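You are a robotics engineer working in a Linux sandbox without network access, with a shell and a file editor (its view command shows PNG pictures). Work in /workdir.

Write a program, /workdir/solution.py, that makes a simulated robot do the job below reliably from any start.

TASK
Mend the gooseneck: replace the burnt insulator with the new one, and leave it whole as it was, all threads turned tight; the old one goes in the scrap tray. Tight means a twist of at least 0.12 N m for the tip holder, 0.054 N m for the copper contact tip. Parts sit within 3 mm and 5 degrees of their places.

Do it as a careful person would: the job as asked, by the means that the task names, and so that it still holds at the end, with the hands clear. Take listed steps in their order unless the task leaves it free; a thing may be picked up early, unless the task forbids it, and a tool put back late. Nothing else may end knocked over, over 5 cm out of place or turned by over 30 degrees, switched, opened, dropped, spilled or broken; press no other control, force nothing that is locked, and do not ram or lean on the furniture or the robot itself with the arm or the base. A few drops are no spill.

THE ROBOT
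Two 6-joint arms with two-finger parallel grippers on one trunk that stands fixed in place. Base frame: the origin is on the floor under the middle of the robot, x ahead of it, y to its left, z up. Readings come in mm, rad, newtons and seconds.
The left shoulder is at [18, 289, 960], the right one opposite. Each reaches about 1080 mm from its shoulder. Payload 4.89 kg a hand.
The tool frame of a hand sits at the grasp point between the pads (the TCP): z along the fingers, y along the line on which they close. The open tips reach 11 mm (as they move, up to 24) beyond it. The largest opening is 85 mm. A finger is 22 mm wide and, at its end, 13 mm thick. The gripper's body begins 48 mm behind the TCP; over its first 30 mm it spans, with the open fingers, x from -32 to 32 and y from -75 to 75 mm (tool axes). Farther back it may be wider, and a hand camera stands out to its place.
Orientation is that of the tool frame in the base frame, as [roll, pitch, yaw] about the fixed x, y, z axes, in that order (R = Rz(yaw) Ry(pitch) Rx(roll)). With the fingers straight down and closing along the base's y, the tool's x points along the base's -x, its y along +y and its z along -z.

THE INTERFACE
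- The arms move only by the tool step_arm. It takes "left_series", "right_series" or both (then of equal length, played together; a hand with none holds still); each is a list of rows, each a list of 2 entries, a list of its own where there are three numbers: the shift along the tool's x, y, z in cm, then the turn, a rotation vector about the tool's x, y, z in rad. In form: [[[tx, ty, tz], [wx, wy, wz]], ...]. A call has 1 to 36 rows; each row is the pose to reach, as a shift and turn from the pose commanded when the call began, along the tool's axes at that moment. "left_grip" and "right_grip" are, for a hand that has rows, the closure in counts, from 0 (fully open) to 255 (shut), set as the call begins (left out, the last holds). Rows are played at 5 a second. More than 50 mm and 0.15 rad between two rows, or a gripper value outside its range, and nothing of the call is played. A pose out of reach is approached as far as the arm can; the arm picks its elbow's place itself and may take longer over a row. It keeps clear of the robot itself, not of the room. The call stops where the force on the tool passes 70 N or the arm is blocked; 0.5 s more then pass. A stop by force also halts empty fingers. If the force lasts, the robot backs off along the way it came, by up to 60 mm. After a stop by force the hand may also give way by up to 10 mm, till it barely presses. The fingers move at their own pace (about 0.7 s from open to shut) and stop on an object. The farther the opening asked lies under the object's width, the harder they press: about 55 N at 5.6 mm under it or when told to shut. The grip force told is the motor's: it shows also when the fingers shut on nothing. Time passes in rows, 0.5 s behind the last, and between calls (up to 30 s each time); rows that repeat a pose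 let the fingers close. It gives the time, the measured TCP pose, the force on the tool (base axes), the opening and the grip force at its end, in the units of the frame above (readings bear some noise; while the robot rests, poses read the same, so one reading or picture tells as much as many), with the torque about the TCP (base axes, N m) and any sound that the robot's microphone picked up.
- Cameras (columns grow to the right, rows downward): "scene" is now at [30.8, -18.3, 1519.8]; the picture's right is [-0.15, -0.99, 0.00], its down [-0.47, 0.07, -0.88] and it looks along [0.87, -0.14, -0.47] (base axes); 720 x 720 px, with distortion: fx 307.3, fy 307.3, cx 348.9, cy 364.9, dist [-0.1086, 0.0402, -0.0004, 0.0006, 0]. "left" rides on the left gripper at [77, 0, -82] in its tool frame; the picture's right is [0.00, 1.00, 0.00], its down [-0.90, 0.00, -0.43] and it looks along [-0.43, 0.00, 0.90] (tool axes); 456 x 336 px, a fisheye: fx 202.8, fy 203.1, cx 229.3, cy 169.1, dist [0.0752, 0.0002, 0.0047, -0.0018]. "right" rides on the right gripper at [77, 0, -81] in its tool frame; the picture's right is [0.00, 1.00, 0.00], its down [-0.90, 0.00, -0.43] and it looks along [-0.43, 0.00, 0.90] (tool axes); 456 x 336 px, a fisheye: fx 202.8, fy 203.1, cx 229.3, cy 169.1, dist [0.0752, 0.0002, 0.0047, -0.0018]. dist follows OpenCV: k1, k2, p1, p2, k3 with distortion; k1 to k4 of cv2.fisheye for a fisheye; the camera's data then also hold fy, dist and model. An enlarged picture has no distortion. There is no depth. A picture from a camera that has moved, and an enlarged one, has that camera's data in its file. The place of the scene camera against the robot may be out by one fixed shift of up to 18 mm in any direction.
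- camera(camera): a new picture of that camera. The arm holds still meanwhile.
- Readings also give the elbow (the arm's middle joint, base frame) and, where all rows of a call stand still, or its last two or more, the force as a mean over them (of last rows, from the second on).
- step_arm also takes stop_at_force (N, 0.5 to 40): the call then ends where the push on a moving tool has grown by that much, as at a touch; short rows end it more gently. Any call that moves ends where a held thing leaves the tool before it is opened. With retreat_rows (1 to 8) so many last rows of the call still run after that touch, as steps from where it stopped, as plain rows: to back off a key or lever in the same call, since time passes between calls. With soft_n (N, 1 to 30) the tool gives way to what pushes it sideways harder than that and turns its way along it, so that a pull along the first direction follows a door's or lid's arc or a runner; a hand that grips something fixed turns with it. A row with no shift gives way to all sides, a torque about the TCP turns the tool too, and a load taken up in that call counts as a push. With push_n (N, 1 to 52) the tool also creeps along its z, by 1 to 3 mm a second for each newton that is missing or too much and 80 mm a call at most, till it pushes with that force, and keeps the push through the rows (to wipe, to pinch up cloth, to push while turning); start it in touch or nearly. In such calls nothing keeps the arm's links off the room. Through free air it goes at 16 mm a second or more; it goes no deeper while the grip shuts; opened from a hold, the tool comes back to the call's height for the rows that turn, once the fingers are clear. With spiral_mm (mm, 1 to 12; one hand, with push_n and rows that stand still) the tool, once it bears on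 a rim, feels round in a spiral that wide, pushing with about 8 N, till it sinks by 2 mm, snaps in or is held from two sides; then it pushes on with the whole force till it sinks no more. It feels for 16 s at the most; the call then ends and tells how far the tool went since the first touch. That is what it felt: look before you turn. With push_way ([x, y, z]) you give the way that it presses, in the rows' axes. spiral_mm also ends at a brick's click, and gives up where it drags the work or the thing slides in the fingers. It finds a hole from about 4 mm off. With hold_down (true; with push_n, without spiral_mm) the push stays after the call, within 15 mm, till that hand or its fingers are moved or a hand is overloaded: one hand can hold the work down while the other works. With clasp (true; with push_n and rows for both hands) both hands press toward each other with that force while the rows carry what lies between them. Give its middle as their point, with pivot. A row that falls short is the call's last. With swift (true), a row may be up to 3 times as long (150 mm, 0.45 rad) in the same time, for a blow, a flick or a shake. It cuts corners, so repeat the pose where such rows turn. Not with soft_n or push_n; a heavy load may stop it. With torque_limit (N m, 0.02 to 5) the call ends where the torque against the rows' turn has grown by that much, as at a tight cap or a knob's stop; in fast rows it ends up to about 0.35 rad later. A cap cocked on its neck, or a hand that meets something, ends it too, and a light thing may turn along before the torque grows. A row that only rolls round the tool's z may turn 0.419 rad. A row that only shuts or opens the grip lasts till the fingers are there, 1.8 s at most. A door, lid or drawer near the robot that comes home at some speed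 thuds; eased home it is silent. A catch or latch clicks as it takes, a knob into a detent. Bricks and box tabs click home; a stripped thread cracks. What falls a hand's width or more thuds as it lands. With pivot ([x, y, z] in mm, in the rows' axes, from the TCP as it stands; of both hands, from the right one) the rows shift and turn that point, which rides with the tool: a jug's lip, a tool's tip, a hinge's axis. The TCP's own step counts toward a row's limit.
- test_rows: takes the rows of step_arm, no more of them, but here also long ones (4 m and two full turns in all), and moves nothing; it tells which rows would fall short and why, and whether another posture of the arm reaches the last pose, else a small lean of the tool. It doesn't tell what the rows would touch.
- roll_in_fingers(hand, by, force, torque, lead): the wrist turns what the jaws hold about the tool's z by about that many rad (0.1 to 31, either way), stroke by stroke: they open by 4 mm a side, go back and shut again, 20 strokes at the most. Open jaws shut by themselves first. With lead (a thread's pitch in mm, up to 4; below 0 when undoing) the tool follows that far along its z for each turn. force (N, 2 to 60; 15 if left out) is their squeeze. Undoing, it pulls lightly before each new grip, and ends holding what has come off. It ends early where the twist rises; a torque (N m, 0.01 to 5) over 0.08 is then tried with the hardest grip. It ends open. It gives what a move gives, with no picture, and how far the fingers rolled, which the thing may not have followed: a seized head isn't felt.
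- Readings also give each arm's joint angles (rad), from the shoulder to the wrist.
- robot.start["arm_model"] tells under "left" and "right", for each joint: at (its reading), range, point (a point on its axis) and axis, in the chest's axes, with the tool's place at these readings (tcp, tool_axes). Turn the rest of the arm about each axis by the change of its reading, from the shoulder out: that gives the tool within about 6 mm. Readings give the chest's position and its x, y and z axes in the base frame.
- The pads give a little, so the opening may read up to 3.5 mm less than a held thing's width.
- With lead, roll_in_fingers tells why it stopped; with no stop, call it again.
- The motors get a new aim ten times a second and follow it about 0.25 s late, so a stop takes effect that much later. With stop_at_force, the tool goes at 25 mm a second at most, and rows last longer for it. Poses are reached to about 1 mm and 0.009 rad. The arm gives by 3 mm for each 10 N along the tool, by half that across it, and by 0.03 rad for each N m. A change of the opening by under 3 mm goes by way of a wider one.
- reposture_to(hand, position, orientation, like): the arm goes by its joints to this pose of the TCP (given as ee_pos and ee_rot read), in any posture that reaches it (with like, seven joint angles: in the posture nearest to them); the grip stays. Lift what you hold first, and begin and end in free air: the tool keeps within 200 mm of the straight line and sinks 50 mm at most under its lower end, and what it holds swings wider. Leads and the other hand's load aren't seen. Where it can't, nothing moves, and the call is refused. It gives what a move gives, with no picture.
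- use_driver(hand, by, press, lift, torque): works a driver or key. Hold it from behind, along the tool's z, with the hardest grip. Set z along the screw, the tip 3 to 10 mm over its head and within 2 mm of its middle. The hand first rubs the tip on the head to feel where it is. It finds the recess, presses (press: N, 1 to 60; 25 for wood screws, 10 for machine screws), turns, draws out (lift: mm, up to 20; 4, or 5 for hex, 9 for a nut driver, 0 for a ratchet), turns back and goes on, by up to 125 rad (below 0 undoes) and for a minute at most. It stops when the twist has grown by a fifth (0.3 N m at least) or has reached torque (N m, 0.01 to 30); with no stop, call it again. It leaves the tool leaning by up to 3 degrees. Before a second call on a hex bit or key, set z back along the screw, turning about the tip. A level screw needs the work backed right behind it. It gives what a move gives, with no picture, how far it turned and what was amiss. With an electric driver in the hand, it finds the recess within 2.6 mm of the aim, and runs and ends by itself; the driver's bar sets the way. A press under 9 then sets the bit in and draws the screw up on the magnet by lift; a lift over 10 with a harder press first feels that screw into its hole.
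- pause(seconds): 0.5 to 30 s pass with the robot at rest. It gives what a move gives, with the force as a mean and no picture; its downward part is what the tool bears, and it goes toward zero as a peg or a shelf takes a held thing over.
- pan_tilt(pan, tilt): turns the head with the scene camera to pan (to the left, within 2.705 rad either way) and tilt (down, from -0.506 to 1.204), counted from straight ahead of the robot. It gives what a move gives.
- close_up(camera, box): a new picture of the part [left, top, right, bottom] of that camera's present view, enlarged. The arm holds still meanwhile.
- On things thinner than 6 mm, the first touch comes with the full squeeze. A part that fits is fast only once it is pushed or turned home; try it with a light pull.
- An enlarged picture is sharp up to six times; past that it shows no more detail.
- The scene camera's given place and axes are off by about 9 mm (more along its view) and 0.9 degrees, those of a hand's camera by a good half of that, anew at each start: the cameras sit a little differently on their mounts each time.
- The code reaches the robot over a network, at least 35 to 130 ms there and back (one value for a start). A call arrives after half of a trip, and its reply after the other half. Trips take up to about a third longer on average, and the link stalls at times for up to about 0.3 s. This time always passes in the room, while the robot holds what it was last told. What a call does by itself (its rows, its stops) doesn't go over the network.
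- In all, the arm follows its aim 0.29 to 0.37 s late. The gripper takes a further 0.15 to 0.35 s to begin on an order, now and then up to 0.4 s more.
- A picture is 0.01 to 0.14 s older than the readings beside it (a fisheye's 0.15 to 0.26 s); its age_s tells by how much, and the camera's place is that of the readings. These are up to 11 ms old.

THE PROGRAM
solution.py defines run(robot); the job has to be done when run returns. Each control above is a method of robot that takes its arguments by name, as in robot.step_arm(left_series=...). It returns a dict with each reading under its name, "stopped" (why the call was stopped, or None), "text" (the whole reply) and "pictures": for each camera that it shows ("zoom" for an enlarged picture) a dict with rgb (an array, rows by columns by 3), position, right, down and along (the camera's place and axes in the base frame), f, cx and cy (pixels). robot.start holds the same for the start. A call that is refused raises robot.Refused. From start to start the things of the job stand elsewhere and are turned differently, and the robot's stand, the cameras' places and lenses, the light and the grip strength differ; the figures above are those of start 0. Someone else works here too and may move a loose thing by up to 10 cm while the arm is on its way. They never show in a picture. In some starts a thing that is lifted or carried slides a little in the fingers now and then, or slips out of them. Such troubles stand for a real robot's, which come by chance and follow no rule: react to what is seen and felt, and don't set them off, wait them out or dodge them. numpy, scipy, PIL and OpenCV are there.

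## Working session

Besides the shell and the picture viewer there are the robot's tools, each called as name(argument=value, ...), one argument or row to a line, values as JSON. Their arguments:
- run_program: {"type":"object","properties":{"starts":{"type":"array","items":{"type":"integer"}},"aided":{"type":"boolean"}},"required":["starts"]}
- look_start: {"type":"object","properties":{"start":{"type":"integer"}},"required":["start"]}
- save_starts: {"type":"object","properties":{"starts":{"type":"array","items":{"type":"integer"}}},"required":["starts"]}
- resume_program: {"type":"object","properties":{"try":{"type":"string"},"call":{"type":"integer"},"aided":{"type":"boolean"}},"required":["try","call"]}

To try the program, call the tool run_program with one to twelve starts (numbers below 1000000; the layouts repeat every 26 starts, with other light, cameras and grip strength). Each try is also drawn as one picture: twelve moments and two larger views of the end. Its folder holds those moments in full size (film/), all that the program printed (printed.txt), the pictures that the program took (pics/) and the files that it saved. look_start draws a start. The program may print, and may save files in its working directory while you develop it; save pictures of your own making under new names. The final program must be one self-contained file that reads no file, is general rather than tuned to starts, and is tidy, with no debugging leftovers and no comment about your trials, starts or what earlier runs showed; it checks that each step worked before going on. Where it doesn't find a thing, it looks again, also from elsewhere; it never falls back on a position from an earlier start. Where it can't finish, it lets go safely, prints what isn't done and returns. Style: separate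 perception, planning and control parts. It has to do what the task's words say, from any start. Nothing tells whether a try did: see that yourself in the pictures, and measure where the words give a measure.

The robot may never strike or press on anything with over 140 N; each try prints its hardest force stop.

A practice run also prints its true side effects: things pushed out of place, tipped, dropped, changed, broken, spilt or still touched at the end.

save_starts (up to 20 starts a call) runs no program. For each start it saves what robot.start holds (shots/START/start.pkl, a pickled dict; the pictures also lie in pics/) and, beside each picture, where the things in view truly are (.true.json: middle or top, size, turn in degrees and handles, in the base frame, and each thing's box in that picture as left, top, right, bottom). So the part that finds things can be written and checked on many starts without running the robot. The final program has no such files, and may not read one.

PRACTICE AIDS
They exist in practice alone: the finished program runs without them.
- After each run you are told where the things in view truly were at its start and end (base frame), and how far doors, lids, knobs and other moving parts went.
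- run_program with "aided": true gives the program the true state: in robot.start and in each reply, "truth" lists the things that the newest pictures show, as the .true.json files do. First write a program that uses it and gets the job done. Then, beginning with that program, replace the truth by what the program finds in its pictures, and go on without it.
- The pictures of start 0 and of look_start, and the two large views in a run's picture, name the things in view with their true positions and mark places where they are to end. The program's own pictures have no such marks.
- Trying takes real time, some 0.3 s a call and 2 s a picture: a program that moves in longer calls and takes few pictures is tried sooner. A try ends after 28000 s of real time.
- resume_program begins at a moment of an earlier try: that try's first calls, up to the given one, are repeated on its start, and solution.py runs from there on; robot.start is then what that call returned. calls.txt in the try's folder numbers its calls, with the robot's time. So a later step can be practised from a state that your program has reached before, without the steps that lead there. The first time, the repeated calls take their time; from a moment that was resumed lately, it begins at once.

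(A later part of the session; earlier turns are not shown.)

run_program(
  starts=[412,413,414,415,416,417,418,419,420,421,422,423],
  aided=true,
)

```text
start 412: the program ran to its end; ended at 3671 s after 1501 calls; force stops 0; side effects: none; picture: runs/037_start412/film.png
truly, at the start (base frame, mm): new insulator middle [705.0, -148.0, 747.0], turned 79.0 degrees; long nozzle middle [840.0, -40.0, 916.0], turned -90.0 degrees; burnt insulator middle [840.0, -40.0, 865.0], turned -90.0 degrees; neck scrap top [840.0, 310.0, 744.0], turned -90.0 degrees
truly, at the end (base frame, mm): new insulator middle [840.0, -41.0, 865.0], turned 83.0 degrees; steel sleeve middle [840.0, -41.0, 888.0], turned -101.0 degrees; gas diffuser middle [840.0, -40.0, 913.0], turned -91.0 degrees; tip holder middle [840.0, -40.0, 912.0], turned -72.0 degrees; copper contact tip middle [870.0, -59.0, 754.0], turned -108.0 degrees; long nozzle middle [761.0, 223.0, 784.0], turned -73.0 degrees; burnt insulator middle [788.0, 128.0, 747.0], turned -80.0 degrees; neck scrap top [840.0, 310.0, 744.0], turned -90.0 degrees
While trying to take off the contact tip: it slipped out of the fingers.
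While trying to fit the green ring: it slipped out of the fingers.
The tip holder took a twist of 0.29 N m; it needs 0.12 N m.
While trying to fit the contact tip: it slipped out of the fingers.
While trying to fit the contact tip: it slipped out of the fingers.
While trying to fit the contact tip: it slipped out of the fingers.
While trying to fit the contact tip: the fingers cannot get at it.
While trying to fit the contact tip: the fingers cannot get at it.
While trying to fit the contact tip: the fingers cannot get at it.
While trying to fit the contact tip: the fingers cannot get at it.
While trying to fit the contact tip: the fingers cannot get at it.
While trying to fit the contact tip: the fingers cannot get at it.
While trying to fit the contact tip: the fingers cannot get at it.
While trying to fit the contact tip: the fingers cannot get at it.
While trying to fit the contact tip: the fingers cannot get at it.
Stopped: could not fit the contact tip. Not done: fit the contact tip; fit the gas nozzle; scrap the burnt insulator.

start 413: the program ran to its end; ended at 2198 s after 1080 calls; force stops 0; side effects: none; picture: runs/037_start413/film.png
truly, at the start (base frame, mm): new insulator middle [801.0, -371.0, 747.0], turned -87.0 degrees; long nozzle middle [840.0, -90.0, 916.0], turned -90.0 degrees; burnt insulator middle [840.0, -90.0, 865.0], turned -90.0 degrees; neck scrap top [840.0, 260.0, 744.0], turned -90.0 degrees
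truly, at the end (base frame, mm): new insulator middle [840.0, -90.0, 865.0], turned -69.0 degrees; long nozzle middle [841.0, -90.0, 916.0], turned -94.0 degrees; burnt insulator middle [837.0, 259.0, 751.0], turned -63.0 degrees; neck scrap top [840.0, 260.0, 744.0], turned -90.0 degrees
While trying to take off the contact tip: it slipped out of the fingers.
While trying to take off the tip holder: it slipped out of the fingers.
While trying to take off the green ring: it slipped out of the fingers.
While trying to fit the tip holder: it slipped out of the fingers.
The tip holder took a twist of 0.28 N m; it needs 0.12 N m.
While trying to fit the contact tip: it slipped out of the fingers.
While trying to fit the contact tip: it does not slide down.
While trying to fit the contact tip: it slipped out of the fingers.
While trying to fit the contact tip: it slipped out of the fingers.
While trying to fit the contact tip: it slipped out of the fingers.
While trying to fit the contact tip: the fingers did not close on it.
While trying to fit the contact tip: it slipped out of the fingers.
The contact tip took a twist of 0.17 N m; it needs 0.054 N m.
Done: the neck is whole and tight, and the burnt insulator is in the scrap tray.

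start 414: the program ran to its end; ended at 1863 s after 961 calls; force stops 0; side effects: none; picture: runs/037_start414/film.png
truly, at the start (base frame, mm): new insulator middle [717.0, -296.0, 747.0], turned 7.0 degrees; long nozzle middle [790.0, -40.0, 916.0], turned -90.0 degrees; burnt insulator middle [790.0, -40.0, 865.0], turned -90.0 degrees; neck scrap top [790.0, 310.0, 744.0], turned -90.0 degrees
truly, at the end (base frame, mm): new insulator middle [790.0, -41.0, 865.0], turned 6.0 degrees; long nozzle middle [791.0, -40.0, 916.0], turned -90.0 degrees; burnt insulator middle [790.0, 315.0, 751.0], turned -67.0 degrees; neck scrap top [790.0, 310.0, 744.0], turned -90.0 degrees
While trying to take off the contact tip: it slipped out of the fingers.
While trying to fit the new insulator: it slipped out of the fingers.
The tip holder took a twist of 0.29 N m; it needs 0.12 N m.
While trying to fit the gas diffuser: it slipped out of the fingers.
While trying to fit the gas diffuser: it slipped out of the fingers.
While trying to fit the gas diffuser: it slipped out of the fingers.
While trying to fit the contact tip: it slipped out of the fingers.
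The contact tip took a twist of 0.20 N m; it needs 0.054 N m.
Done: the neck is whole and tight, and the burnt insulator is in the scrap tray.

start 415: the program ran to its end; ended at 1972 s after 1002 calls; force stops 0; side effects: none; picture: runs/037_start415/film.png
truly, at the start (base frame, mm): new insulator middle [661.0, -292.0, 747.0], turned -135.0 degrees; long nozzle middle [790.0, -140.0, 916.0], turned -90.0 degrees; burnt insulator middle [790.0, -140.0, 865.0], turned -90.0 degrees; neck scrap top [790.0, 210.0, 744.0], turned -90.0 degrees; tip block middle [810.0, -370.0, 746.0], turned -90.0 degrees
truly, at the end (base frame, mm): new insulator middle [790.0, -140.0, 865.0], turned -133.0 degrees; long nozzle middle [791.0, -140.0, 917.0], turned -96.0 degrees; burnt insulator middle [791.0, 209.0, 751.0], turned -68.0 degrees; neck scrap top [790.0, 210.0, 744.0], turned -90.0 degrees
While trying to take off the tip holder: it slipped out of the fingers.
While trying to fit the green ring: it slipped out of the fingers.
While trying to fit the steel sleeve: it slipped out of the fingers.
The tip holder took a twist of 0.27 N m; it needs 0.12 N m.
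While trying to fit the contact tip: it slipped out of the fingers.
While trying to fit the contact tip: it slipped out of the fingers.
While trying to fit the contact tip: it slipped out of the fingers.
While trying to fit the contact tip: it slipped out of the fingers.
The contact tip took a twist of 0.22 N m; it needs 0.054 N m.
Done: the neck is whole and tight, and the burnt insulator is in the scrap tray.

start 416: the program ran to its end; ended at 1908 s after 808 calls; force stops 0; side effects: neck seat on the floor; picture: runs/037_start416/film.png
truly, at the start (base frame, mm): new insulator middle [793.0, -211.0, 747.0], turned -23.0 degrees; long nozzle middle [890.0, -140.0, 916.0], turned -90.0 degrees; burnt insulator middle [890.0, -140.0, 865.0], turned -90.0 degrees; neck scrap top [890.0, 210.0, 744.0], turned -90.0 degrees
truly, at the end (base frame, mm): new insulator middle [890.0, -140.0, 865.0], turned -20.0 degrees; steel sleeve middle [742.0, 94.0, 10.0], turned -57.0 degrees; gas diffuser middle [850.0, -33.0, 747.0], turned -84.0 degrees; tip holder middle [829.0, -89.0, 756.0], turned -145.0 degrees; copper contact tip middle [911.0, -391.0, 763.0], turned 173.0 degrees; long nozzle middle [809.0, 118.0, 753.0], turned -155.0 degrees; burnt insulator middle [850.0, 28.0, 747.0], turned -79.0 degrees; neck scrap top [890.0, 210.0, 744.0], turned -90.0 degrees
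While trying to take off the gas nozzle: it slipped out of the fingers.
While trying to take off the tip holder: it slipped out of the fingers.
While trying to take off the steel sleeve: it slipped out of the fingers.
While trying to fit the green ring: it slipped out of the fingers.
While trying to fit the green ring: it slipped out of the fingers.
While trying to fit the steel sleeve: the fingers cannot get at it.
While trying to fit the steel sleeve: the fingers cannot get at it.
While trying to fit the steel sleeve: the fingers cannot get at it.
While trying to fit the steel sleeve: the fingers cannot get at it.
While trying to fit the steel sleeve: the fingers cannot get at it.
While trying to fit the steel sleeve: the fingers cannot get at it.
While trying to fit the steel sleeve: the fingers cannot get at it.
While trying to fit the steel sleeve: the fingers cannot get at it.
While trying to fit the steel sleeve: the fingers cannot get at it.
While trying to fit the steel sleeve: the fingers cannot get at it.
While trying to fit the steel sleeve: the fingers cannot get at it.
While trying to fit the steel sleeve: the fingers cannot get at it.
Stopped: could not fit the steel sleeve. Not done: fit the steel sleeve; fit the tip holder; fit the gas diffuser; fit the contact tip; fit the gas nozzle; scrap the burnt insulator.

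start 417: the program ran to its end; ended at 1896 s after 981 calls; force stops 0; side effects: none; picture: runs/037_start417/film.png
truly, at the start (base frame, mm): new insulator middle [840.0, -123.0, 747.0], turned 68.0 degrees; long nozzle middle [790.0, -190.0, 916.0], turned -90.0 degrees; burnt insulator middle [790.0, -190.0, 865.0], turned -90.0 degrees; neck scrap top [790.0, 160.0, 744.0], turned -90.0 degrees
truly, at the end (base frame, mm): new insulator middle [790.0, -190.0, 865.0], turned -147.0 degrees; long nozzle middle [791.0, -190.0, 916.0], turned -101.0 degrees; burnt insulator middle [786.0, 160.0, 751.0], turned -77.0 degrees; neck scrap top [790.0, 160.0, 744.0], turned -90.0 degrees
While trying to take off the gas nozzle: it slipped out of the fingers.
While trying to take off the burnt insulator: it slipped out of the fingers.
While trying to fit the new insulator: it slipped out of the fingers.
While trying to fit the green ring: it slipped out of the fingers.
While trying to fit the green ring: it slipped out of the fingers.
While trying to fit the steel sleeve: it slipped out of the fingers.
The tip holder took a twist of 0.28 N m; it needs 0.12 N m.
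While trying to fit the contact tip: it slipped out of the fingers.
The contact tip took a twist of 0.14 N m; it needs 0.054 N m.
Done: the neck is whole and tight, and the burnt insulator is in the scrap tray.

start 418: the program ran to its end; ended at 2558 s after 1234 calls; force stops 0; side effects: none; picture: runs/037_start418/film.png
truly, at the start (base frame, mm): new insulator middle [759.0, -380.0, 747.0], turned -120.0 degrees; long nozzle middle [790.0, -40.0, 916.0], turned -90.0 degrees; burnt insulator middle [790.0, -40.0, 865.0], turned -90.0 degrees; neck scrap top [790.0, 310.0, 744.0], turned -90.0 degrees
truly, at the end (base frame, mm): new insulator middle [790.0, -41.0, 865.0], turned -95.0 degrees; long nozzle middle [791.0, -40.0, 916.0], turned 14.0 degrees; burnt insulator middle [789.0, 310.0, 751.0], turned -70.0 degrees; neck scrap top [790.0, 310.0, 744.0], turned -90.0 degrees
While trying to take off the gas nozzle: it slipped out of the fingers.
While trying to take off the contact tip: it slipped out of the fingers.
While trying to take off the gas diffuser: it slipped out of the fingers.
While trying to take off the steel sleeve: it slipped out of the fingers.
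While trying to take off the green ring: it slipped out of the fingers.
While trying to move the tip holder aside: it slipped out of the fingers.
While trying to fit the steel sleeve: it slipped out of the fingers.
While trying to fit the steel sleeve: it is not where it was.
While trying to fit the steel sleeve: the hand met something on its way down.
The tip holder took a twist of 0.26 N m; it needs 0.12 N m.
While trying to fit the contact tip: the fingers did not close on it.
While trying to fit the contact tip: it does not slide down.
The contact tip took a twist of 0.19 N m; it needs 0.054 N m.
Done: the neck is whole and tight, and the burnt insulator is in the scrap tray.

start 419: the program ran to its end; ended at 1389 s after 575 calls; force stops 0; side effects: neck seal on the floor; picture: runs/037_start419/film.png
truly, at the start (base frame, mm): new insulator middle [775.0, -255.0, 747.0], turned -144.0 degrees; long nozzle middle [890.0, -140.0, 916.0], turned -90.0 degrees; burnt insulator middle [890.0, -140.0, 865.0], turned -90.0 degrees; neck scrap top [890.0, 210.0, 744.0], turned -90.0 degrees
truly, at the end (base frame, mm): new insulator middle [775.0, -255.0, 747.0], turned -144.0 degrees; steel sleeve middle [824.0, -51.0, 748.0], turned -106.0 degrees; gas diffuser middle [850.0, -32.0, 747.0], turned -86.0 degrees; tip holder middle [801.0, -69.0, 756.0], turned 166.0 degrees; copper contact tip middle [907.0, -393.0, 763.0], turned 173.0 degrees; long nozzle middle [826.0, 111.0, 784.0], turned -76.0 degrees; burnt insulator middle [890.0, -140.0, 865.0], turned -90.0 degrees; neck scrap top [890.0, 210.0, 744.0], turned -90.0 degrees
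While trying to take off the gas diffuser: it slipped out of the fingers.
While trying to take off the steel sleeve: it slipped out of the fingers.
While trying to take off the green ring: it slipped out of the fingers.
Stopped: the green ring is nowhere to be seen. Not done: take off the green ring; take off the burnt insulator; fit the new insulator; fit the green ring; fit the steel sleeve; fit the tip holder; fit the gas diffuser; fit the contact tip; fit the gas nozzle; scrap the burnt insulator.

start 420: the program ran to its end; ended at 1909 s after 984 calls; force stops 0; side effects: none; picture: runs/037_start420/film.png
truly, at the start (base frame, mm): new insulator middle [792.0, -41.0, 747.0], turned -138.0 degrees; long nozzle middle [790.0, -90.0, 916.0], turned -90.0 degrees; burnt insulator middle [790.0, -90.0, 865.0], turned -90.0 degrees; neck scrap top [790.0, 260.0, 744.0], turned -90.0 degrees
truly, at the end (base frame, mm): new insulator middle [790.0, -91.0, 865.0], turned -71.0 degrees; long nozzle middle [791.0, -90.0, 916.0], turned 63.0 degrees; burnt insulator middle [790.0, 259.0, 751.0], turned -20.0 degrees; neck scrap top [790.0, 260.0, 744.0], turned -90.0 degrees
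While trying to take off the gas nozzle: it slipped out of the fingers.
While trying to take off the tip holder: it slipped out of the fingers.
While trying to fit the new insulator: it slipped out of the fingers.
The tip holder took a twist of 0.33 N m; it needs 0.12 N m.
The contact tip took a twist of 0.20 N m; it needs 0.054 N m.
While trying to fit the gas nozzle: it slipped out of the fingers.
While trying to move the burnt insulator aside: stopped in row 1 (right hand): the arm was blocked (forearm on something outside); the commanded pose is now the measured one.
While trying to move the burnt insulator aside: it slipped out of the fingers.
Done: the neck is whole and tight, and the burnt insulator is in the scrap tray.

start 421: the program ran to its end; ended at 2157 s after 1057 calls; force stops 0; side effects: none; picture: runs/037_start421/film.png
truly, at the start (base frame, mm): new insulator middle [823.0, -459.0, 747.0], turned 156.0 degrees; long nozzle middle [840.0, -140.0, 916.0], turned -90.0 degrees; burnt insulator middle [840.0, -140.0, 865.0], turned -90.0 degrees; neck scrap top [840.0, 210.0, 744.0], turned -90.0 degrees
truly, at the end (base frame, mm): new insulator middle [840.0, -141.0, 865.0], turned -111.0 degrees; long nozzle middle [840.0, -140.0, 916.0], turned -47.0 degrees; burnt insulator middle [840.0, 208.0, 751.0], turned -88.0 degrees; neck scrap top [840.0, 210.0, 744.0], turned -90.0 degrees
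While trying to take off the gas nozzle: it slipped out of the fingers.
While trying to take off the contact tip: it slipped out of the fingers.
While trying to take off the tip holder: it slipped out of the fingers.
While trying to take off the green ring: it slipped out of the fingers.
While trying to fit the new insulator: it slipped out of the fingers.
While trying to fit the new insulator: it slipped out of the fingers.
While trying to fit the new insulator: it slipped out of the fingers.
While trying to fit the steel sleeve: it is not where it was.
While trying to fit the steel sleeve: it slipped out of the fingers.
The tip holder took a twist of 0.27 N m; it needs 0.12 N m.
The contact tip took a twist of 0.18 N m; it needs 0.054 N m.
While trying to fit the gas nozzle: it slipped out of the fingers.
While trying to fit the gas nozzle: it slipped out of the fingers.
While trying to scrap the burnt insulator: it slipped out of the fingers.
Done: the neck is whole and tight, and the burnt insulator is in the scrap tray.

start 422: the program ran to its end; ended at 2201 s after 1120 calls; force stops 0; side effects: none; picture: runs/037_start422/film.png
truly, at the start (base frame, mm): new insulator middle [791.0, -217.0, 747.0], turned 117.0 degrees; long nozzle middle [890.0, -190.0, 916.0], turned -90.0 degrees; burnt insulator middle [890.0, -190.0, 865.0], turned -90.0 degrees; neck scrap top [890.0, 160.0, 744.0], turned -90.0 degrees
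truly, at the end (base frame, mm): new insulator middle [890.0, -190.0, 865.0], turned -20.0 degrees; long nozzle middle [891.0, -190.0, 916.0], turned 88.0 degrees; burnt insulator middle [888.0, 160.0, 751.0], turned -72.0 degrees; neck scrap top [890.0, 160.0, 744.0], turned -90.0 degrees
While trying to take off the gas nozzle: it slipped out of the fingers.
While trying to take off the gas nozzle: it slipped out of the fingers.
While trying to take off the gas nozzle: it slipped out of the fingers.
While trying to take off the contact tip: it slipped out of the fingers.
While trying to take off the steel sleeve: it slipped out of the fingers.
The tip holder took a twist of 0.28 N m; it needs 0.12 N m.
While trying to fit the gas diffuser: it slipped out of the fingers.
While trying to fit the contact tip: it slipped out of the fingers.
While trying to fit the contact tip: it slipped out of the fingers.
While trying to fit the contact tip: it slipped out of the fingers.
The contact tip took a twist of 0.22 N m; it needs 0.054 N m.
Done: the neck is whole and tight, and the burnt insulator is in the scrap tray.

start 423: the program ran to its end; ended at 2159 s after 1043 calls; force stops 0; side effects: none; picture: runs/037_start423/film.png
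truly, at the start (base frame, mm): new insulator middle [735.0, -316.0, 747.0], turned 139.0 degrees; long nozzle middle [840.0, -140.0, 916.0], turned -90.0 degrees; burnt insulator middle [840.0, -140.0, 865.0], turned -90.0 degrees; neck scrap top [840.0, 210.0, 744.0], turned -90.0 degrees
truly, at the end (base frame, mm): new insulator middle [840.0, -141.0, 865.0], turned 150.0 degrees; long nozzle middle [841.0, -140.0, 916.0], turned 98.0 degrees; burnt insulator middle [841.0, 206.0, 751.0], turned -80.0 degrees; neck scrap top [840.0, 210.0, 744.0], turned -90.0 degrees
While trying to take off the gas nozzle: it slipped out of the fingers.
While trying to take off the contact tip: it slipped out of the fingers.
While trying to take off the steel sleeve: it slipped out of the fingers.
While trying to take off the burnt insulator: it slipped out of the fingers.
While trying to fit the steel sleeve: it slipped out of the fingers.
While trying to fit the tip holder: it slipped out of the fingers.
While trying to fit the tip holder: it slipped out of the fingers.
The tip holder took a twist of 0.29 N m; it needs 0.12 N m.
The contact tip took a twist of 0.15 N m; it needs 0.054 N m.
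While trying to fit the gas nozzle: there is no clear way for the arm.
Done: the neck is whole and tight, and the burnt insulator is in the scrap tray.
```

```bash
cd /workdir/dev; cat t14.py | head -30; python t14.py 037 | cut -c1-150
```

```text
import glob,re,sys,numpy as np
for f in sorted(glob.glob(f'/workdir/runs/{sys.argv[1]}*/log.txt')):
    L=open(f).read().split('\n'); neck=None; print(f.split('/')[-2])
    for i,l in enumerate(L):
        m=re.search(r'= survey .*?P\(([-\d.]+),([-\d.]+),([-\d.]+) y([-\d.]+)',l)
        if m: neck=np.array([float(x) for x in m.groups()])
        if 'TROUBLE' in l:
            inj=[x for x in L[i-4:i] if 'INJECT' in x]
            what=re.sub(r'\s+',' ',inj[0].split('drop')[1]) if inj else 'NAT '+re.sub(r'\s+',' ',l.split('TROUBLE')[1])[:90]
            res=[x for x in L[i:] if '= search' in x][:1]
            q=res and re.search(r'P\(([-\d.]+),([-\d.]+),([-\d.]+) y[-\d.]+ t(\d+)',res[0])
            q=np.array([float(x) for x in q.groups()]) if q else None
            print('   ',l[:13],what,'->',None if q is None or neck is None else (tuple(int(v) for v in q[:3]-neck[:3]),int(q[3])),res and res[0][:13])
037_start412
    [ 135  307.1]  contact tip P(-102.7,-135.0,133.7 y0.49 t0) -> ((-72, -120, 6), 89) [ 149  333.0]
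    [ 333  687.1]  green ring P(-36.7,48.6,167.4 y-1.56 t0) -> ((-37, 48, 0), 0) [ 361  735.2]
    [ 626 1159.3]  contact tip P(-36.0,-204.6,74.2 y-1.79 t33) -> ((-34, -222, 5), 90) [ 640 1187.9]
    [ 672 1263.6]  contact tip P(-72.6,-178.1,76.0 y-0.54 t1) -> ((-107, -189, 6), 93) [ 687 1294.7]
    [ 752 1443.4]  contact tip P(-16.3,36.5,206.9 y2.00 t0) -> ((13, -13, 15), 94) [ 853 1730.0]
    [ 853 1730.0] NAT  the fingers cannot get at it | fetch right contact tip method S(871.4,-91.6,868.5 y1.58 l -> ((13, -13, 15), 94) [ 951 2028.5]
    [ 951 2028.5] NAT  the fingers cannot get at it | fetch right contact tip method S(872.0,-91.9,868.6 y1.58 l -> ((13, -13, 15), 95) [1050 2330.8]
    [1050 2330.8] NAT  the fingers cannot get at it | fetch right contact tip method S(872.0,-91.9,868.6 y1.58 l -> ((13, -13, 15), 94) [1151 2622.1]
    [1151 2622.1] NAT  the fingers cannot get at it | fetch right contact tip method S(871.8,-91.8,868.6 y1.58 l -> ((13, -13, 15), 94) [1249 2906.7]
    [1249 2906.7] NAT  the fingers cannot get at it | fetch right contact tip method S(872.0,-92.3,868.6 y1.58 l -> ((12, -12, 15), 93) [1266 2967.5]
    [1266 2967.5] NAT  the fingers cannot get at it | fetch right contact tip method S(873.8,-86.2,882.2 y1.57 l -> ((13, -13, 15), 94) [1373 3270.1]
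    [1373 3270.1] NAT  the fingers cannot get at it | fetch right contact tip method S(871.6,-92.5,868.6 y1.58 l -> ((13, -13, 15), 95) [1390 3327.9]
    [1390 3327.9] NAT  the fingers cannot get at it | fetch right contact tip method S(873.8,-86.1,882.2 y1.57 l -> ((12, -12, 15), 92) [1497 3639.1]
    [1497 3639.1] NAT  the fingers cannot get at it | fetch right contact tip method S(876.5,-82.6,870.6 y1.84 l -> None []
037_start413
    [ 132  295.3]  contact tip P(-1.8,54.8,196.1 y0.48 t0) -> ((-29, 73, 6), 93) [ 149  328.9]
    [ 211  473.3]  tip holder P(-7.3,55.1,168.6 y-2.80 t0) -> ((-13, 55, 0), 0) [ 228  506.1]
    [ 263  587.7]  green ring P(-19.6,142.5,60.3 y-1.38 t0) -> ((-22, 144, 0), 0) [ 277  609.2]
    [ 407  835.6]  tip holder P(-99.9,59.0,45.3 y1.89 t0) -> ((-103, 59, 0), 0) [ 421  860.3]
    [ 614 1184.7] NAT  it slipped out of the fingers | move S(749.7,-35.5,810.6 y0.95 l-1.12) 20 S(459.9,-420.0, -> ((-145, 46, 6), 90) [ 629 1216.9]
    [ 693 1344.3] NAT  it does not slide down | fit contact tip S(840.2,-90.3,968.7 y3.04 l-0.02) open 12.3 47.2 -> ((-105, 36, 6), 91) [ 714 1385.5]
    [ 700 1361.1]  contact tip P(-89.5,43.6,88.6 y0.47 t1) -> ((-105, 36, 6), 91) [ 714 1385.5]
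    [ 731 1434.1]  contact tip P(-64.2,-131.6,51.3 y-1.48 t93) -> ((-91, -149, 6), 92) [ 745 1458.4]
    [ 793 1562.7]  contact tip P(-19.3,44.4,209.3 y1.72 t0) -> ((-21, 29, 6), 90) [ 819 1613.7]
    [ 832 1660.3] NAT  the fingers did not close on it | take_hold L(contact tip P(13.4,-0.0,44.7 y1.91 t141) sq -> ((-9, 28, 7), 94) [ 849 1695.0]
    [ 863 1746.0] NAT  it slipped out of the fingers | move S(793.1,-40.9,807.6 y2.29 l-1.05) 8 S(793.4,-41.5,77 -> ((13, 33, 7), 94) [ 881 1782.2]
037_start414
    [ 131  292.4]  contact tip P(-89.8,-35.6,88.0 y0.46 t0) -> ((-81, -52, 5), 89) [ 145  319.5]
    [ 296  616.3]  new insulator P(-82.5,-193.5,52.4 y0.00 t0) -> ((-82, -187, 0), 0) [ 310  638.7]
    [ 562 1031.5]  gas diffuser P(-36.7,89.8,128.8 y-1.47 t0) -> ((-34, 86, 0), 0) [ 588 1074.0]
    [ 608 1116.1]  gas diffuser P(-8.0,15.0,202.9 y-0.89 t0) -> ((-186, 285, 0), 0) [ 706 1338.3]
    [ 724 1381.8]  gas diffuser P(-61.6,137.8,156.1 y0.65 t0) -> ((-47, 104, 0), 0) [ 739 1404.9]
    [ 810 1557.9]  contact tip P(-80.7,-121.7,40.2 y1.01 t0) -> ((-79, -116, 0), 0) [ 824 1582.6]
037_start415
    [ 207  450.6]  tip holder P(-55.2,66.8,118.0 y1.90 t0) -> ((-56, 66, 0), 0) [ 222  481.1]
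    [ 339  723.0]  green ring P(-17.9,69.5,165.3 y-1.54 t0) -> ((-18, 66, 0), 0) [ 367  770.3]
    [ 426  870.8]  steel sleeve P(-67.1,36.1,103.3 y-1.54 t0) -> ((-65, 36, 0), 0) [ 451  911.7]
    [ 690 1301.5]  contact tip P(-78.9,55.6,143.8 y0.92 t0) -> ((-80, 64, 5), 91) [ 715 1352.5]
    [ 736 1414.3]  contact tip P(-63.7,-184.1,80.7 y-0.19 t29) -> ((-68, -180, 6), 94) [ 750 1439.0]
    [ 770 1493.4]  contact tip P(-62.3,-200.0,67.2 y1.37 t84) -> ((-71, -172, 7), 94) [ 784 1518.6]
    [ 805 1582.1]  contact tip P(-74.5,119.3,66.1 y-1.23 t90) -> ((-62, 123, 7), 93) [ 820 1609.0]
037_start416
    [  84  201.8]  gas nozzle P(-17.4,174.0,184.3 y-1.47 t0) -> ((-61, 218, 12), 90) [  98  233.0]
    [ 218  490.0]  tip holder P(-59.1,47.9,152.8 y1.81 t0) -> ((-61, 51, 0), 0) [ 232  513.5]
    [ 245  556.9]  steel sleeve P(-41.7,0.6,172.6 y-1.50 t0) -> ((245, -41, 23), 89) [ 392  901.8]
    [ 480 1068.0]  green ring P(-62.1,86.0,118.5 y-1.48 t0) -> ((-60, 85, 0), 0) [ 506 1110.5]
    [ 526 1150.3]  green ring P(-63.3,88.9,136.9 y-0.90 t0) -> ((-59, 84, 0), 0) [ 552 1193.4]
    [ 579 1247.2] NAT  the fingers cannot get at it | fetch right steel sleeve method S(889.5,-140.3,939.8 y0.17 -> ((246, -41, 22), 90) [ 595 1285.5]
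    [ 595 1285.5] NAT  the fingers cannot get at it | fetch right steel sleeve method S(1076.4,-193.1,837.0 y-2. -> ((246, -41, 23), 89) [ 614 1341.2]
    [ 614 1341.2] NAT  the fingers cannot get at it | fetch right steel sleeve method S(1075.8,-196.0,837.0 y-2. -> ((245, -41, 23), 90) [ 633 1397.0]
    [ 633 1397.0] NAT  the fingers cannot get at it | fetch right steel sleeve method S(1076.2,-193.1,837.0 y-2. -> ((246, -39, 23), 91) [ 670 1497.5]
    [ 670 1497.5] NAT  the fingers cannot get at it | fetch right steel sleeve method S(1075.9,-193.5,837.0 y-2. -> ((246, -40, 22), 90) [ 689 1553.4]
    [ 689 1553.4] NAT  the fingers cannot get at it | fetch right steel sleeve method S(1076.1,-195.9,837.0 y-2. -> ((246, -41, 23), 91) [ 708 1609.4]
    [ 708 1609.4] NAT  the fingers cannot get at it | fetch right steel sleeve method S(1076.3,-193.1,837.0 y-2. -> ((243, -40, 23), 89) [ 727 1664.3]
    [ 727 1664.3] NAT  the fingers cannot get at it | fetch right steel sleeve method S(1076.2,-193.5,837.0 y-2. -> ((246, -40, 22), 90) [ 746 1719.3]
    [ 746 1719.3] NAT  the fingers cannot get at it | fetch right steel sleeve method S(1075.3,-193.3,837.0 y-2. -> ((246, -40, 23), 90) [ 765 1774.5]
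    [ 765 1774.5] NAT  the fingers cannot get at it | fetch right steel sleeve method S(1076.2,-195.9,837.0 y-2. -> ((243, -40, 24), 90) [ 784 1829.0]
    [ 784 1829.0] NAT  the fingers cannot get at it | fetch right steel sleeve method S(1076.2,-193.2,837.0 y-2. -> ((245, -41, 23), 90) [ 803 1883.0]
    [ 803 1883.0] NAT  the fingers cannot get at it | fetch right steel sleeve method S(1076.2,-193.4,837.0 y-2. -> None []
037_start417
    [  89  221.8]  gas nozzle P(-37.9,210.1,120.7 y-1.36 t0) -> ((-41, 213, 0), 0) [ 103  252.2]
    [ 296  645.4]  burnt insulator P(11.1,124.7,118.0 y-1.49 t0) -> ((11, 122, 0), 0) [ 310  668.1]
    [ 330  713.9]  new insulator P(-20.7,55.4,176.5 y0.62 t0) -> ((-28, 56, 0), 0) [ 357  761.5]
    [ 407  859.0]  green ring P(20.2,164.2,63.7 y-1.39 t0) -> ((14, 152, -1), 0) [ 421  881.5]
    [ 436  915.9]  green ring P(-9.0,94.9,130.4 y-0.89 t0) -> ((-9, 93, 0), 0) [ 464  962.9]
    [ 541 1097.6]  steel sleeve P(-87.4,120.9,68.1 y-1.40 t0) -> ((-86, 118, 0), 0) [ 555 1119.3]
    [ 784 1491.0]  contact tip P(-74.3,54.8,150.7 y1.07 t0) -> ((-76, 57, 6), 92) [ 809 1542.2]
037_start418
    [  83  203.7]  gas nozzle P(5.1,139.6,247.1 y-1.56 t0) -> ((130, -78, 12), 90) [ 127  374.3]
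    [ 172  491.2]  contact tip P(-17.5,54.4,176.3 y0.46 t0) -> ((-16, 49, 5), 89) [ 189  524.8]
    [ 204  572.2]  gas diffuser P(-12.7,33.9,205.2 y-1.53 t0) -> ((-85, -69, 0), 0) [ 242  654.0]
    [ 308  789.8]  steel sleeve P(-55.2,66.1,130.6 y-1.50 t0) -> ((-98, 64, 0), 0) [ 322  812.0]
    [ 338  851.5]  green ring P(-87.5,115.0,142.9 y-1.40 t0) -> ((-70, 80, 9), 90) [ 353  876.4]
    [ 447 1055.8]  tip holder P(-80.9,121.3,62.7 y1.51 t0) -> ((-87, 123, 0), 0) [ 461 1080.7]
    [ 567 1268.7]  steel sleeve P(-99.0,270.3,46.9 y0.22 t0) -> ((-99, 269, 1), 0) [ 581 1296.3]
    [ 587 1320.5] NAT  it is not where it was | see right steel sleeve 10 S(690.4,228.5,811.3 y0.65 l0.00) open  -> ((-117, 351, 2), 10) [ 602 1348.5]
    [ 637 1413.6] NAT  the hand met something on its way down | descend S(724.1,200.4,765.1 y0.60 l0.00) S(726.2 -> ((-66, 241, 1), 0) [ 651 1442.1]
    [ 891 1824.0] NAT  the fingers did not close on it | take_hold L(contact tip P(9.4,0.0,19.5 y0.08 t55) sq=Fa -> ((-5, 45, 7), 93) [ 910 1862.6]
    [1001 2074.1] NAT  it does not slide down | fit contact tip S(788.5,-40.5,968.6 y3.11 l-0.02) open 14.3 41.3 -> ((-40, 106, 0), 0) [1036 2146.5]
037_start419
    [ 161  341.4]  gas diffuser P(-40.4,107.8,100.3 y-1.44 t0) -> ((-40, 107, 0), 0) [ 177  368.5]
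    [ 237  500.1]  steel sleeve P(-55.3,74.5,158.3 y-1.47 t0) -> ((-65, 89, 0), 0) [ 251  521.6]
    [ 264  558.0]  green ring P(-24.5,0.4,178.3 y-1.57 t0) -> None []
037_start420
    [  91  232.8]  gas nozzle P(-12.5,165.0,198.5 y-1.49 t0) -> ((-17, 175, 13), 90) [ 105  269.0]
    [ 229  539.9]  tip holder P(-88.0,71.8,56.4 y0.89 t0) -> ((-88, 72, 0), 0) [ 243  565.5]
    [ 326  731.5]  new insulator P(-1.0,55.8,78.4 y0.00 t0) -> ((-1, 56, 0), 0) [ 344  765.0]
    [ 751 1450.3]  gas nozzle P(-29.9,181.1,89.9 y1.24 t0) -> ((-35, 108, 11), 89) [ 768 1485.7]
    [ 785 1537.2] NAT  stopped in row 1 (right hand): the arm was blocked (forearm on something outside); the co -> ((30, 124, 0), 0) [ 799 1560.0]
    [ 821 1606.5] NAT  it slipped out of the fingers | move S(715.0,162.7,811.0 y0.57 l-0.07) 20 S(771.3,93.4,81 -> ((0, 160, 0), 0) [ 835 1631.2]
037_start421
    [  81  200.4]  gas nozzle P(4.4,80.7,246.8 y-1.57 t0) -> ((26, 90, 12), 90) [  95  232.2]
    [ 133  350.9]  contact tip P(-3.2,-221.1,88.0 y0.47 t0) -> ((-17, -230, 6), 91) [ 147  375.7]
    [ 203  509.9]  tip holder P(-15.3,84.2,143.3 y1.00 t0) -> ((-10, 11, 20), 118) [ 221  546.1]
    [ 255  630.1] NAT  it slipped out of the fingers | move S(811.5,87.8,810.0 y0.45 l0.00) 20 S(810.6,87.6,808. -> ((-34, 223, 0), 0) [ 269  652.2]
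    [ 309  732.8]  new insulator P(-61.0,-229.0,44.6 y0.00 t0) -> ((-78, -223, 0), 0) [ 323  755.7]
    [ 338  794.5]  new insulator P(-66.4,54.8,95.1 y0.10 t0) -> ((-64, 55, 0), 0) [ 364  836.5]
    [ 378  870.1]  new insulator P(-41.3,54.2,126.6 y0.54 t0) -> ((-41, 54, 0), 0) [ 405  917.4]
    [ 466 1033.9] NAT  it is not where it was | see right steel sleeve 10 S(775.1,40.0,810.0 y0.41 l0.00) open 3 -> ((6, 227, 0), 0) [ 479 1054.7]
    [ 494 1088.4]  steel sleeve P(-13.9,114.2,139.7 y-0.16 t0) -> ((-16, 111, 0), 0) [ 519 1129.7]
    [ 889 1761.9] NAT  it slipped out of the fingers | move S(861.7,-2.8,834.3 y-1.50 l0.35) 8 S(459.7,-419.9,11 -> ((19, 67, 12), 90) [ 907 1804.7]
    [ 923 1871.0] NAT  it slipped out of the fingers | move S(729.5,-10.2,839.4 y1.21 l-1.08) 20 S(459.7,-419.9, -> ((-124, 181, 12), 90) [ 938 1907.0
    [1009 2073.9] NAT  it slipped out of the fingers | move S(839.3,208.3,859.4 y-0.10 l0.00) 20 S(459.7,-419.9, -> ((-66, 176, 0), 0) [1023 2096.6]
037_start422
    [  82  194.6]  gas nozzle P(0.6,3.5,227.6 y-1.57 t0) -> ((0, 0, 149), 0) [ 113  300.6]
    [ 122  329.4]  gas nozzle P(0.1,5.3,228.7 y-1.57 t0) -> ((0, 0, 149), 0) [ 153  430.5]
    [ 165  462.4]  gas nozzle P(1.9,34.3,235.3 y-1.57 t0) -> ((26, 61, 11), 89) [ 182  497.0]
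    [ 232  618.2]  contact tip P(-91.4,-110.6,149.6 y1.00 t0) -> ((-85, -96, 6), 93) [ 247  643.1]
    [ 338  820.6]  steel sleeve P(-86.0,0.3,153.2 y-1.50 t0) -> ((-96, 1, 0), 0) [ 352  841.5]
    [ 660 1331.6] NAT  it slipped out of the fingers | move S(865.3,-134.7,977.3 y0.11 l-0.00) 20 S(850.0,-96.2, -> ((-165, 81, 9), 89) [ 677 1358.6]
    [ 807 1599.1]  contact tip P(-11.2,24.1,204.3 y1.36 t0) -> ((-15, 22, 5), 87) [ 834 1651.0]
    [ 857 1717.9]  contact tip P(-83.9,-9.9,47.9 y-1.98 t64) -> ((-105, -17, 5), 88) [ 871 1741.6]
    [ 882 1778.2] NAT  it slipped out of the fingers | move S(761.6,-204.1,812.4 y-0.11 l0.35) 8 S(761.3,-204.2, -> ((-107, -23, 6), 90) [ 896 1801.8]
037_start423
    [  82  201.7]  gas nozzle P(5.0,105.0,252.3 y-1.56 t0) -> ((5, 74, 12), 90) [  96  233.0]
    [ 141  352.0]  contact tip P(-0.3,8.1,204.3 y0.48 t0) -> ((-61, 238, 6), 90) [ 203  515.6]
    [ 284  692.4]  steel sleeve P(-28.5,44.7,149.5 y-1.56 t0) -> ((-40, 43, 0), 0) [ 298  714.0]
    [ 334  793.4]  burnt insulator P(-88.7,115.0,94.6 y-1.54 t0) -> ((-95, 112, 0), 0) [ 348  816.0]
    [ 426  964.3]  steel sleeve P(-27.4,51.7,159.7 y0.99 t0) -> ((-28, 52, 0), 0) [ 453 1010.6]
    [ 501 1104.6]  tip holder P(-51.2,114.1,113.9 y2.70 t0) -> ((-46, 93, 8), 95) [ 516 1135.5]
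    [ 585 1262.8]  tip holder P(-55.7,161.4,79.8 y0.51 t2) -> ((-55, 159, 0), 0) [ 599 1289.4]
    [ 924 1876.4] NAT  there is no clear way for the arm | route S(853.0,-6.2,833.3 y1.21 l-1.12) S(845.8,-23.9, -> ((45, 104, 11), 89) [ 951 1953.9]
```

```bash
cd /workdir/dev; wc -l src/*.py; cat mk.sh; cat wrap.py; ls ../runs | tail -30
```

```text
  263 src/1_geometry.py
  105 src/2_things.py
  426 src/3_perception.py
  468 src/4_planning.py
  368 src/5_control.py
  345 src/6_job.py
 1975 total
#!/bin/sh
cd /workdir/dev
if [ "$1" = final ]; then cat src/*.py > /workdir/solution.py; else cat src/*.py wrap.py > /workdir/solution.py; fi
python -c "
import os; os.chdir('/tmp'); exec(compile(open('/workdir/solution.py').read(),'solution.py','exec'))" && python -m pyflakes /workdir/solution.py 2>/dev/null | head


# ---------------- DEV WRAPPER ----------------
import json as _json, time as _time, traceback as _tb, pickle as _pk, functools as _ft
np.set_printoptions(precision=1, suppress=True, linewidth=200)
_F = open('log.txt', 'w'); _S = dict(t=0.0, n=0, truth={}, pics=[], job=None, depth=0)
_KEY = {'nozzle': NOZZLE, 'copper': TIP, 'diffuser': DIFFUSER, 'holder': HOLDER, 'sleeve': SLEEVE, 'green': SEAL, 'burnt': BURNT, 'new': NEW}
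def _log(*a): print(f"[{_S['n']:4d} {_S['t']:6.1f}]" + ' ' * _S['depth'], *a, file=_F, flush=True)
def _fmt(x):
    if isinstance(x, Stance): return f"S({x.position[0]:.1f},{x.position[1]:.1f},{x.position[2]:.1f} y{x.yaw:.2f} l{x.lean:.2f})"
    if isinstance(x, Pose): return f"P({x.origin[0]:.1f},{x.origin[1]:.1f},{x.origin[2]:.1f} y{x.yaw:.2f} t{math.degrees(math.acos(np.clip(x.axis[2],-1,1))):.0f})"
    if isinstance(x, Part): return x.name
    if isinstance(x, Arm): return x.side
    if isinstance(x, Load): return f"L({x.part.name} {_fmt(x.hold)} sq={x.square})"
    if isinstance(x, Grasp): return f"G({_fmt(x.stance)} op{x.opening:.0f} {_fmt(x.load)})"
    if isinstance(x, (float, np.floating)): return f"{x:.3f}".rstrip('0')
    if isinstance(x, (tuple, list)): return '(' + ' '.join(_fmt(v) for v in x[:8]) + ')'
    if isinstance(x, np.ndarray): return str(x) if x.size < 7 else f'arr{x.shape}'
    if isinstance(x, (bool, np.bool_, int, str, type(None))): return str(x)
    return type(x).__name__
def _true(part):
    key = [k for k, v in _KEY.items() if v is part][0]
    for name, t in _S['truth'].items():
        if key in name: return t
def _cmp(part, pose):
    t = _true(part)
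    if not t or pose is None: return ''
    return f"err={pose.to_world(part.shape.middle) - t['centre']} true={t['centre']} tilt={t['tilt']} age={_S['t'] - t['t']:.0f}"
def _state():
    job = _S['job']; room = job.room; pl = lambda p: p and (p.origin, p.axes)
    return dict(neck=pl(room.neck), leaflet=pl(room.leaflet), block=pl(room.fixtures.get(BLOCK)), tray=pl(room.fixtures.get(TRAY)),
                places={p.name: pl(q) for p, q in room.places.items()},
                arms={a.side: dict(aim=(a.aim.position, a.aim.yaw, a.aim.lean), error=a.eye.error.copy(), load=a.load and (a.load.part.name, pl(a.load.hold), a.load.square)) for a in (job.right, job.left)})
_call0 = Link.call
def _call(self, name, **kw):
    _S['n'] += 1
    r = _call0(self, name, **kw); _S['t'] = self.readings['t']
    for t in r.get('truth') or []: _S['truth'][t['name']] = dict(t, t=_S['t'])
    for l in r['text'].split('\n'):
        if l.startswith('heard'): _log('SOUND', l)
    if r.get('stopped'):
        side = 'left' if 'left_series' in kw else 'right'
        _log('stop:', r['stopped'][:150], 'at', r.get(side + '_ee_pos'), 'F', r.get(side + '_force'))
    if name in ('camera', 'close_up'):
        s = kw['camera']; g = self.readings
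        _S['pics'].append(dict(n=_S['n'], tag=_S.get('tag', ''), side=s, t=_S['t'], p=g[s + '_ee_pos'], rot=g[s + '_ee_rot'], opening=g[s + '_opening'], truth=r.get('truth'), state=_state()))
    return r
Link.call = _call
def _watch(cls, name, before=True, after=None, result=True):
    f = getattr(cls, name) if cls else globals()[name]
    @_ft.wraps(f)
    def g(*a, **k):
        args = ' '.join(_fmt(v) for v in (a[1:] if cls else a)); old = _S.get('tag', '')
        if before: _log(f'> {name} {args}'); _S['depth'] += 1
        _S['tag'] = f'{name} {args}'; t0 = _time.process_time()
        try: r = f(*a, **k)
        except Trouble as e:
            if not getattr(e, 'seen', 0):
                e.seen = 1; arm = _S['job'].right; _log('TROUBLE', e, '|', name, args, _fmt(arm.aim), 'open', arm.opening, arm.read('gripper_force'), 'F', arm.read('force'))
            raise
        finally:
            _S['tag'] = old
            if before: _S['depth'] -= 1
        dt = _time.process_time() - t0
        extra = after(*a, r) if after else ''
        if extra is not None and (after or result and not before): _log(f'= {name}', '' if before else args, '->', _fmt(r), extra, f'cpu{dt:.0f}' if dt > 3 else '')
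        return r
    if cls: setattr(cls, name, g)
    else: globals()[name] = g
for _n in 'strip fit scrap move_aside free_hands fetch pick_up park set_down bring_over unscrew screw_home take_on_neck stand_in_block draw_out withdraw'.split(): _watch(Job, _n)
_watch(Job, 'slide_down', True, lambda j, arm, h, d, r: f'over={arm.carried.origin[2] - h + d:.1f} xy={arm.carried.origin[:2] - j.room.neck.origin[:2]}')
_watch(Job, 'snap_home', True, lambda j, p, r: f'foot={_fmt(j.right.carried.shifted(-j.room.neck.origin))} F={j.right.read("force")}')
_watch(Job, 'tighten', True, lambda j, p, r: f'open={j.right.opening}')
_watch(Job, 'stroke', False, lambda j, *a: f'{_fmt(j.right.aim)} open={j.right.opening} F={j.right.read("force")}')
_watch(Scout, 'survey', True, lambda s, r: f'{_fmt(s.room.neck)} leaflet {_fmt(s.room.leaflet)} {[_fmt(p) for p in s.room.fixtures.values()]}')
_watch(Scout, '_calibrate', False, lambda s, *a: f'{_fmt(s.room.neck)} {_cmp(NOZZLE, s.room.seat(NOZZLE))} eye={a[0][0].eye.error * (1, 1, 1, 1e3, 1e3, 1e3)} fit={agreement(a[0], WHOLE_NECK, s.room.neck)[0]:.2f}')
_watch(Scout, '_feel_bench_height', False, lambda s, a, r: _fmt(s.room.neck))
_watch(Scout, 'find_fixture', False)
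_watch(Scout, 'see', False, lambda s, arm, p, d, r: f"fit={_S['fit']:.2f} " + _cmp(p, r))
_watch(Scout, 'see_on_neck', False, lambda s, p, *a: f"{_fmt(_S['axis'])} " + _cmp(p, s.room.places.get(p)))
_watch(Scout, 'search', True, lambda s, p, r: _fmt(s.room.places[p]) + ' ' + _cmp(p, s.room.places[p]))
_watch(Scout, '_confirm', False); _watch(View, 'weakest_side', False)
_watch(Arm, 'check_hold', False, lambda a, r: f"{_fmt(a.load)} open={a.opening} " + _cmp(a.load.part, a.carried))
_watch(Arm, 'take_hold', False, lambda a, l, r: f"open={a.opening} gf={a.read('gripper_force')} at {_fmt(a.tool)}")
_watch(Arm, 'twist', False); _watch(Arm, 'comes_free', False); _watch(Arm, 'touch_down', False, lambda a, s, *r: f'dz={a.tool.origin[2] - s.position[2]:.1f}')
_watch(Arm, 'travel', False, lambda *a: None); _watch(Arm, 'descend', False, lambda *a: None); _watch(Arm, 'move', False, lambda *a: None)
_watch(Planner, 'route', False, lambda *a: '' if _VERBOSE else None); _watch(Planner, 'grasp', False, lambda *a: '' if _VERBOSE else None)
_watch(None, 'find_near', False, lambda *a: _S.update(fit=a[-1][1])); _watch(None, 'find_on_axis', False, lambda *a: _S.update(axis=a[-1]))
_watch(None, 'best_fit', False, lambda v, p, g, r: _log('  best_fit', len(v), len(g), _fmt(r), _cmp(p, r[0]))); _watch(None, 'find_neck', False)
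_VERBOSE = False; _DROPS = 1 / 650
_move0 = Arm.move
def _move(self, goal, pace=40.0, **o):
    if self.load and pace == 20 and self.aim.gap(goal)[0] > 30 and _S['rng'].random() < _DROPS * self.aim.gap(goal)[0] and _S['drops'] < 7:
        _S['drops'] += 1; part = self.load.part; share = _S['rng'].random() * 0.9
        _move0(self, self.aim.toward(goal, share), pace); _log('INJECT drop', part.name, _fmt(self.carried.shifted(-_S['job'].room.neck.origin))); o[self.side + '_grip'] = int((85 - self.opening - 4) * 3); goal = self.aim.toward(goal, min(1, 70 / self.aim.gap(goal)[0]))
    return _move0(self, goal, pace, **o)
Arm.move = _move
def run(robot):
    job = _S['job'] = Job(robot); _S['rng'] = np.random.default_rng(int(robot.start['pictures']['scene']['rgb'].sum())); _S['drops'] = 0
    try: job.run()
    except Exception:
        _log(_tb.format_exc()); print(_tb.format_exc()[-900:])
    finally:
        _log('END'); _pk.dump(_S['pics'], open('pics.pkl', 'wb'))
032_start401
032_start402
032_start403
032_start404
032_start405
032_start406
032_start407
032_start408
032_start409
032_start410
032_start411
033_start406
034_start404
034_start406
035_start404
035_start406
036_start404
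036_start406
037_start412
037_start413
037_start414
037_start415
037_start416
037_start417
037_start418
037_start419
037_start420
037_start421
037_start422
037_start423
```

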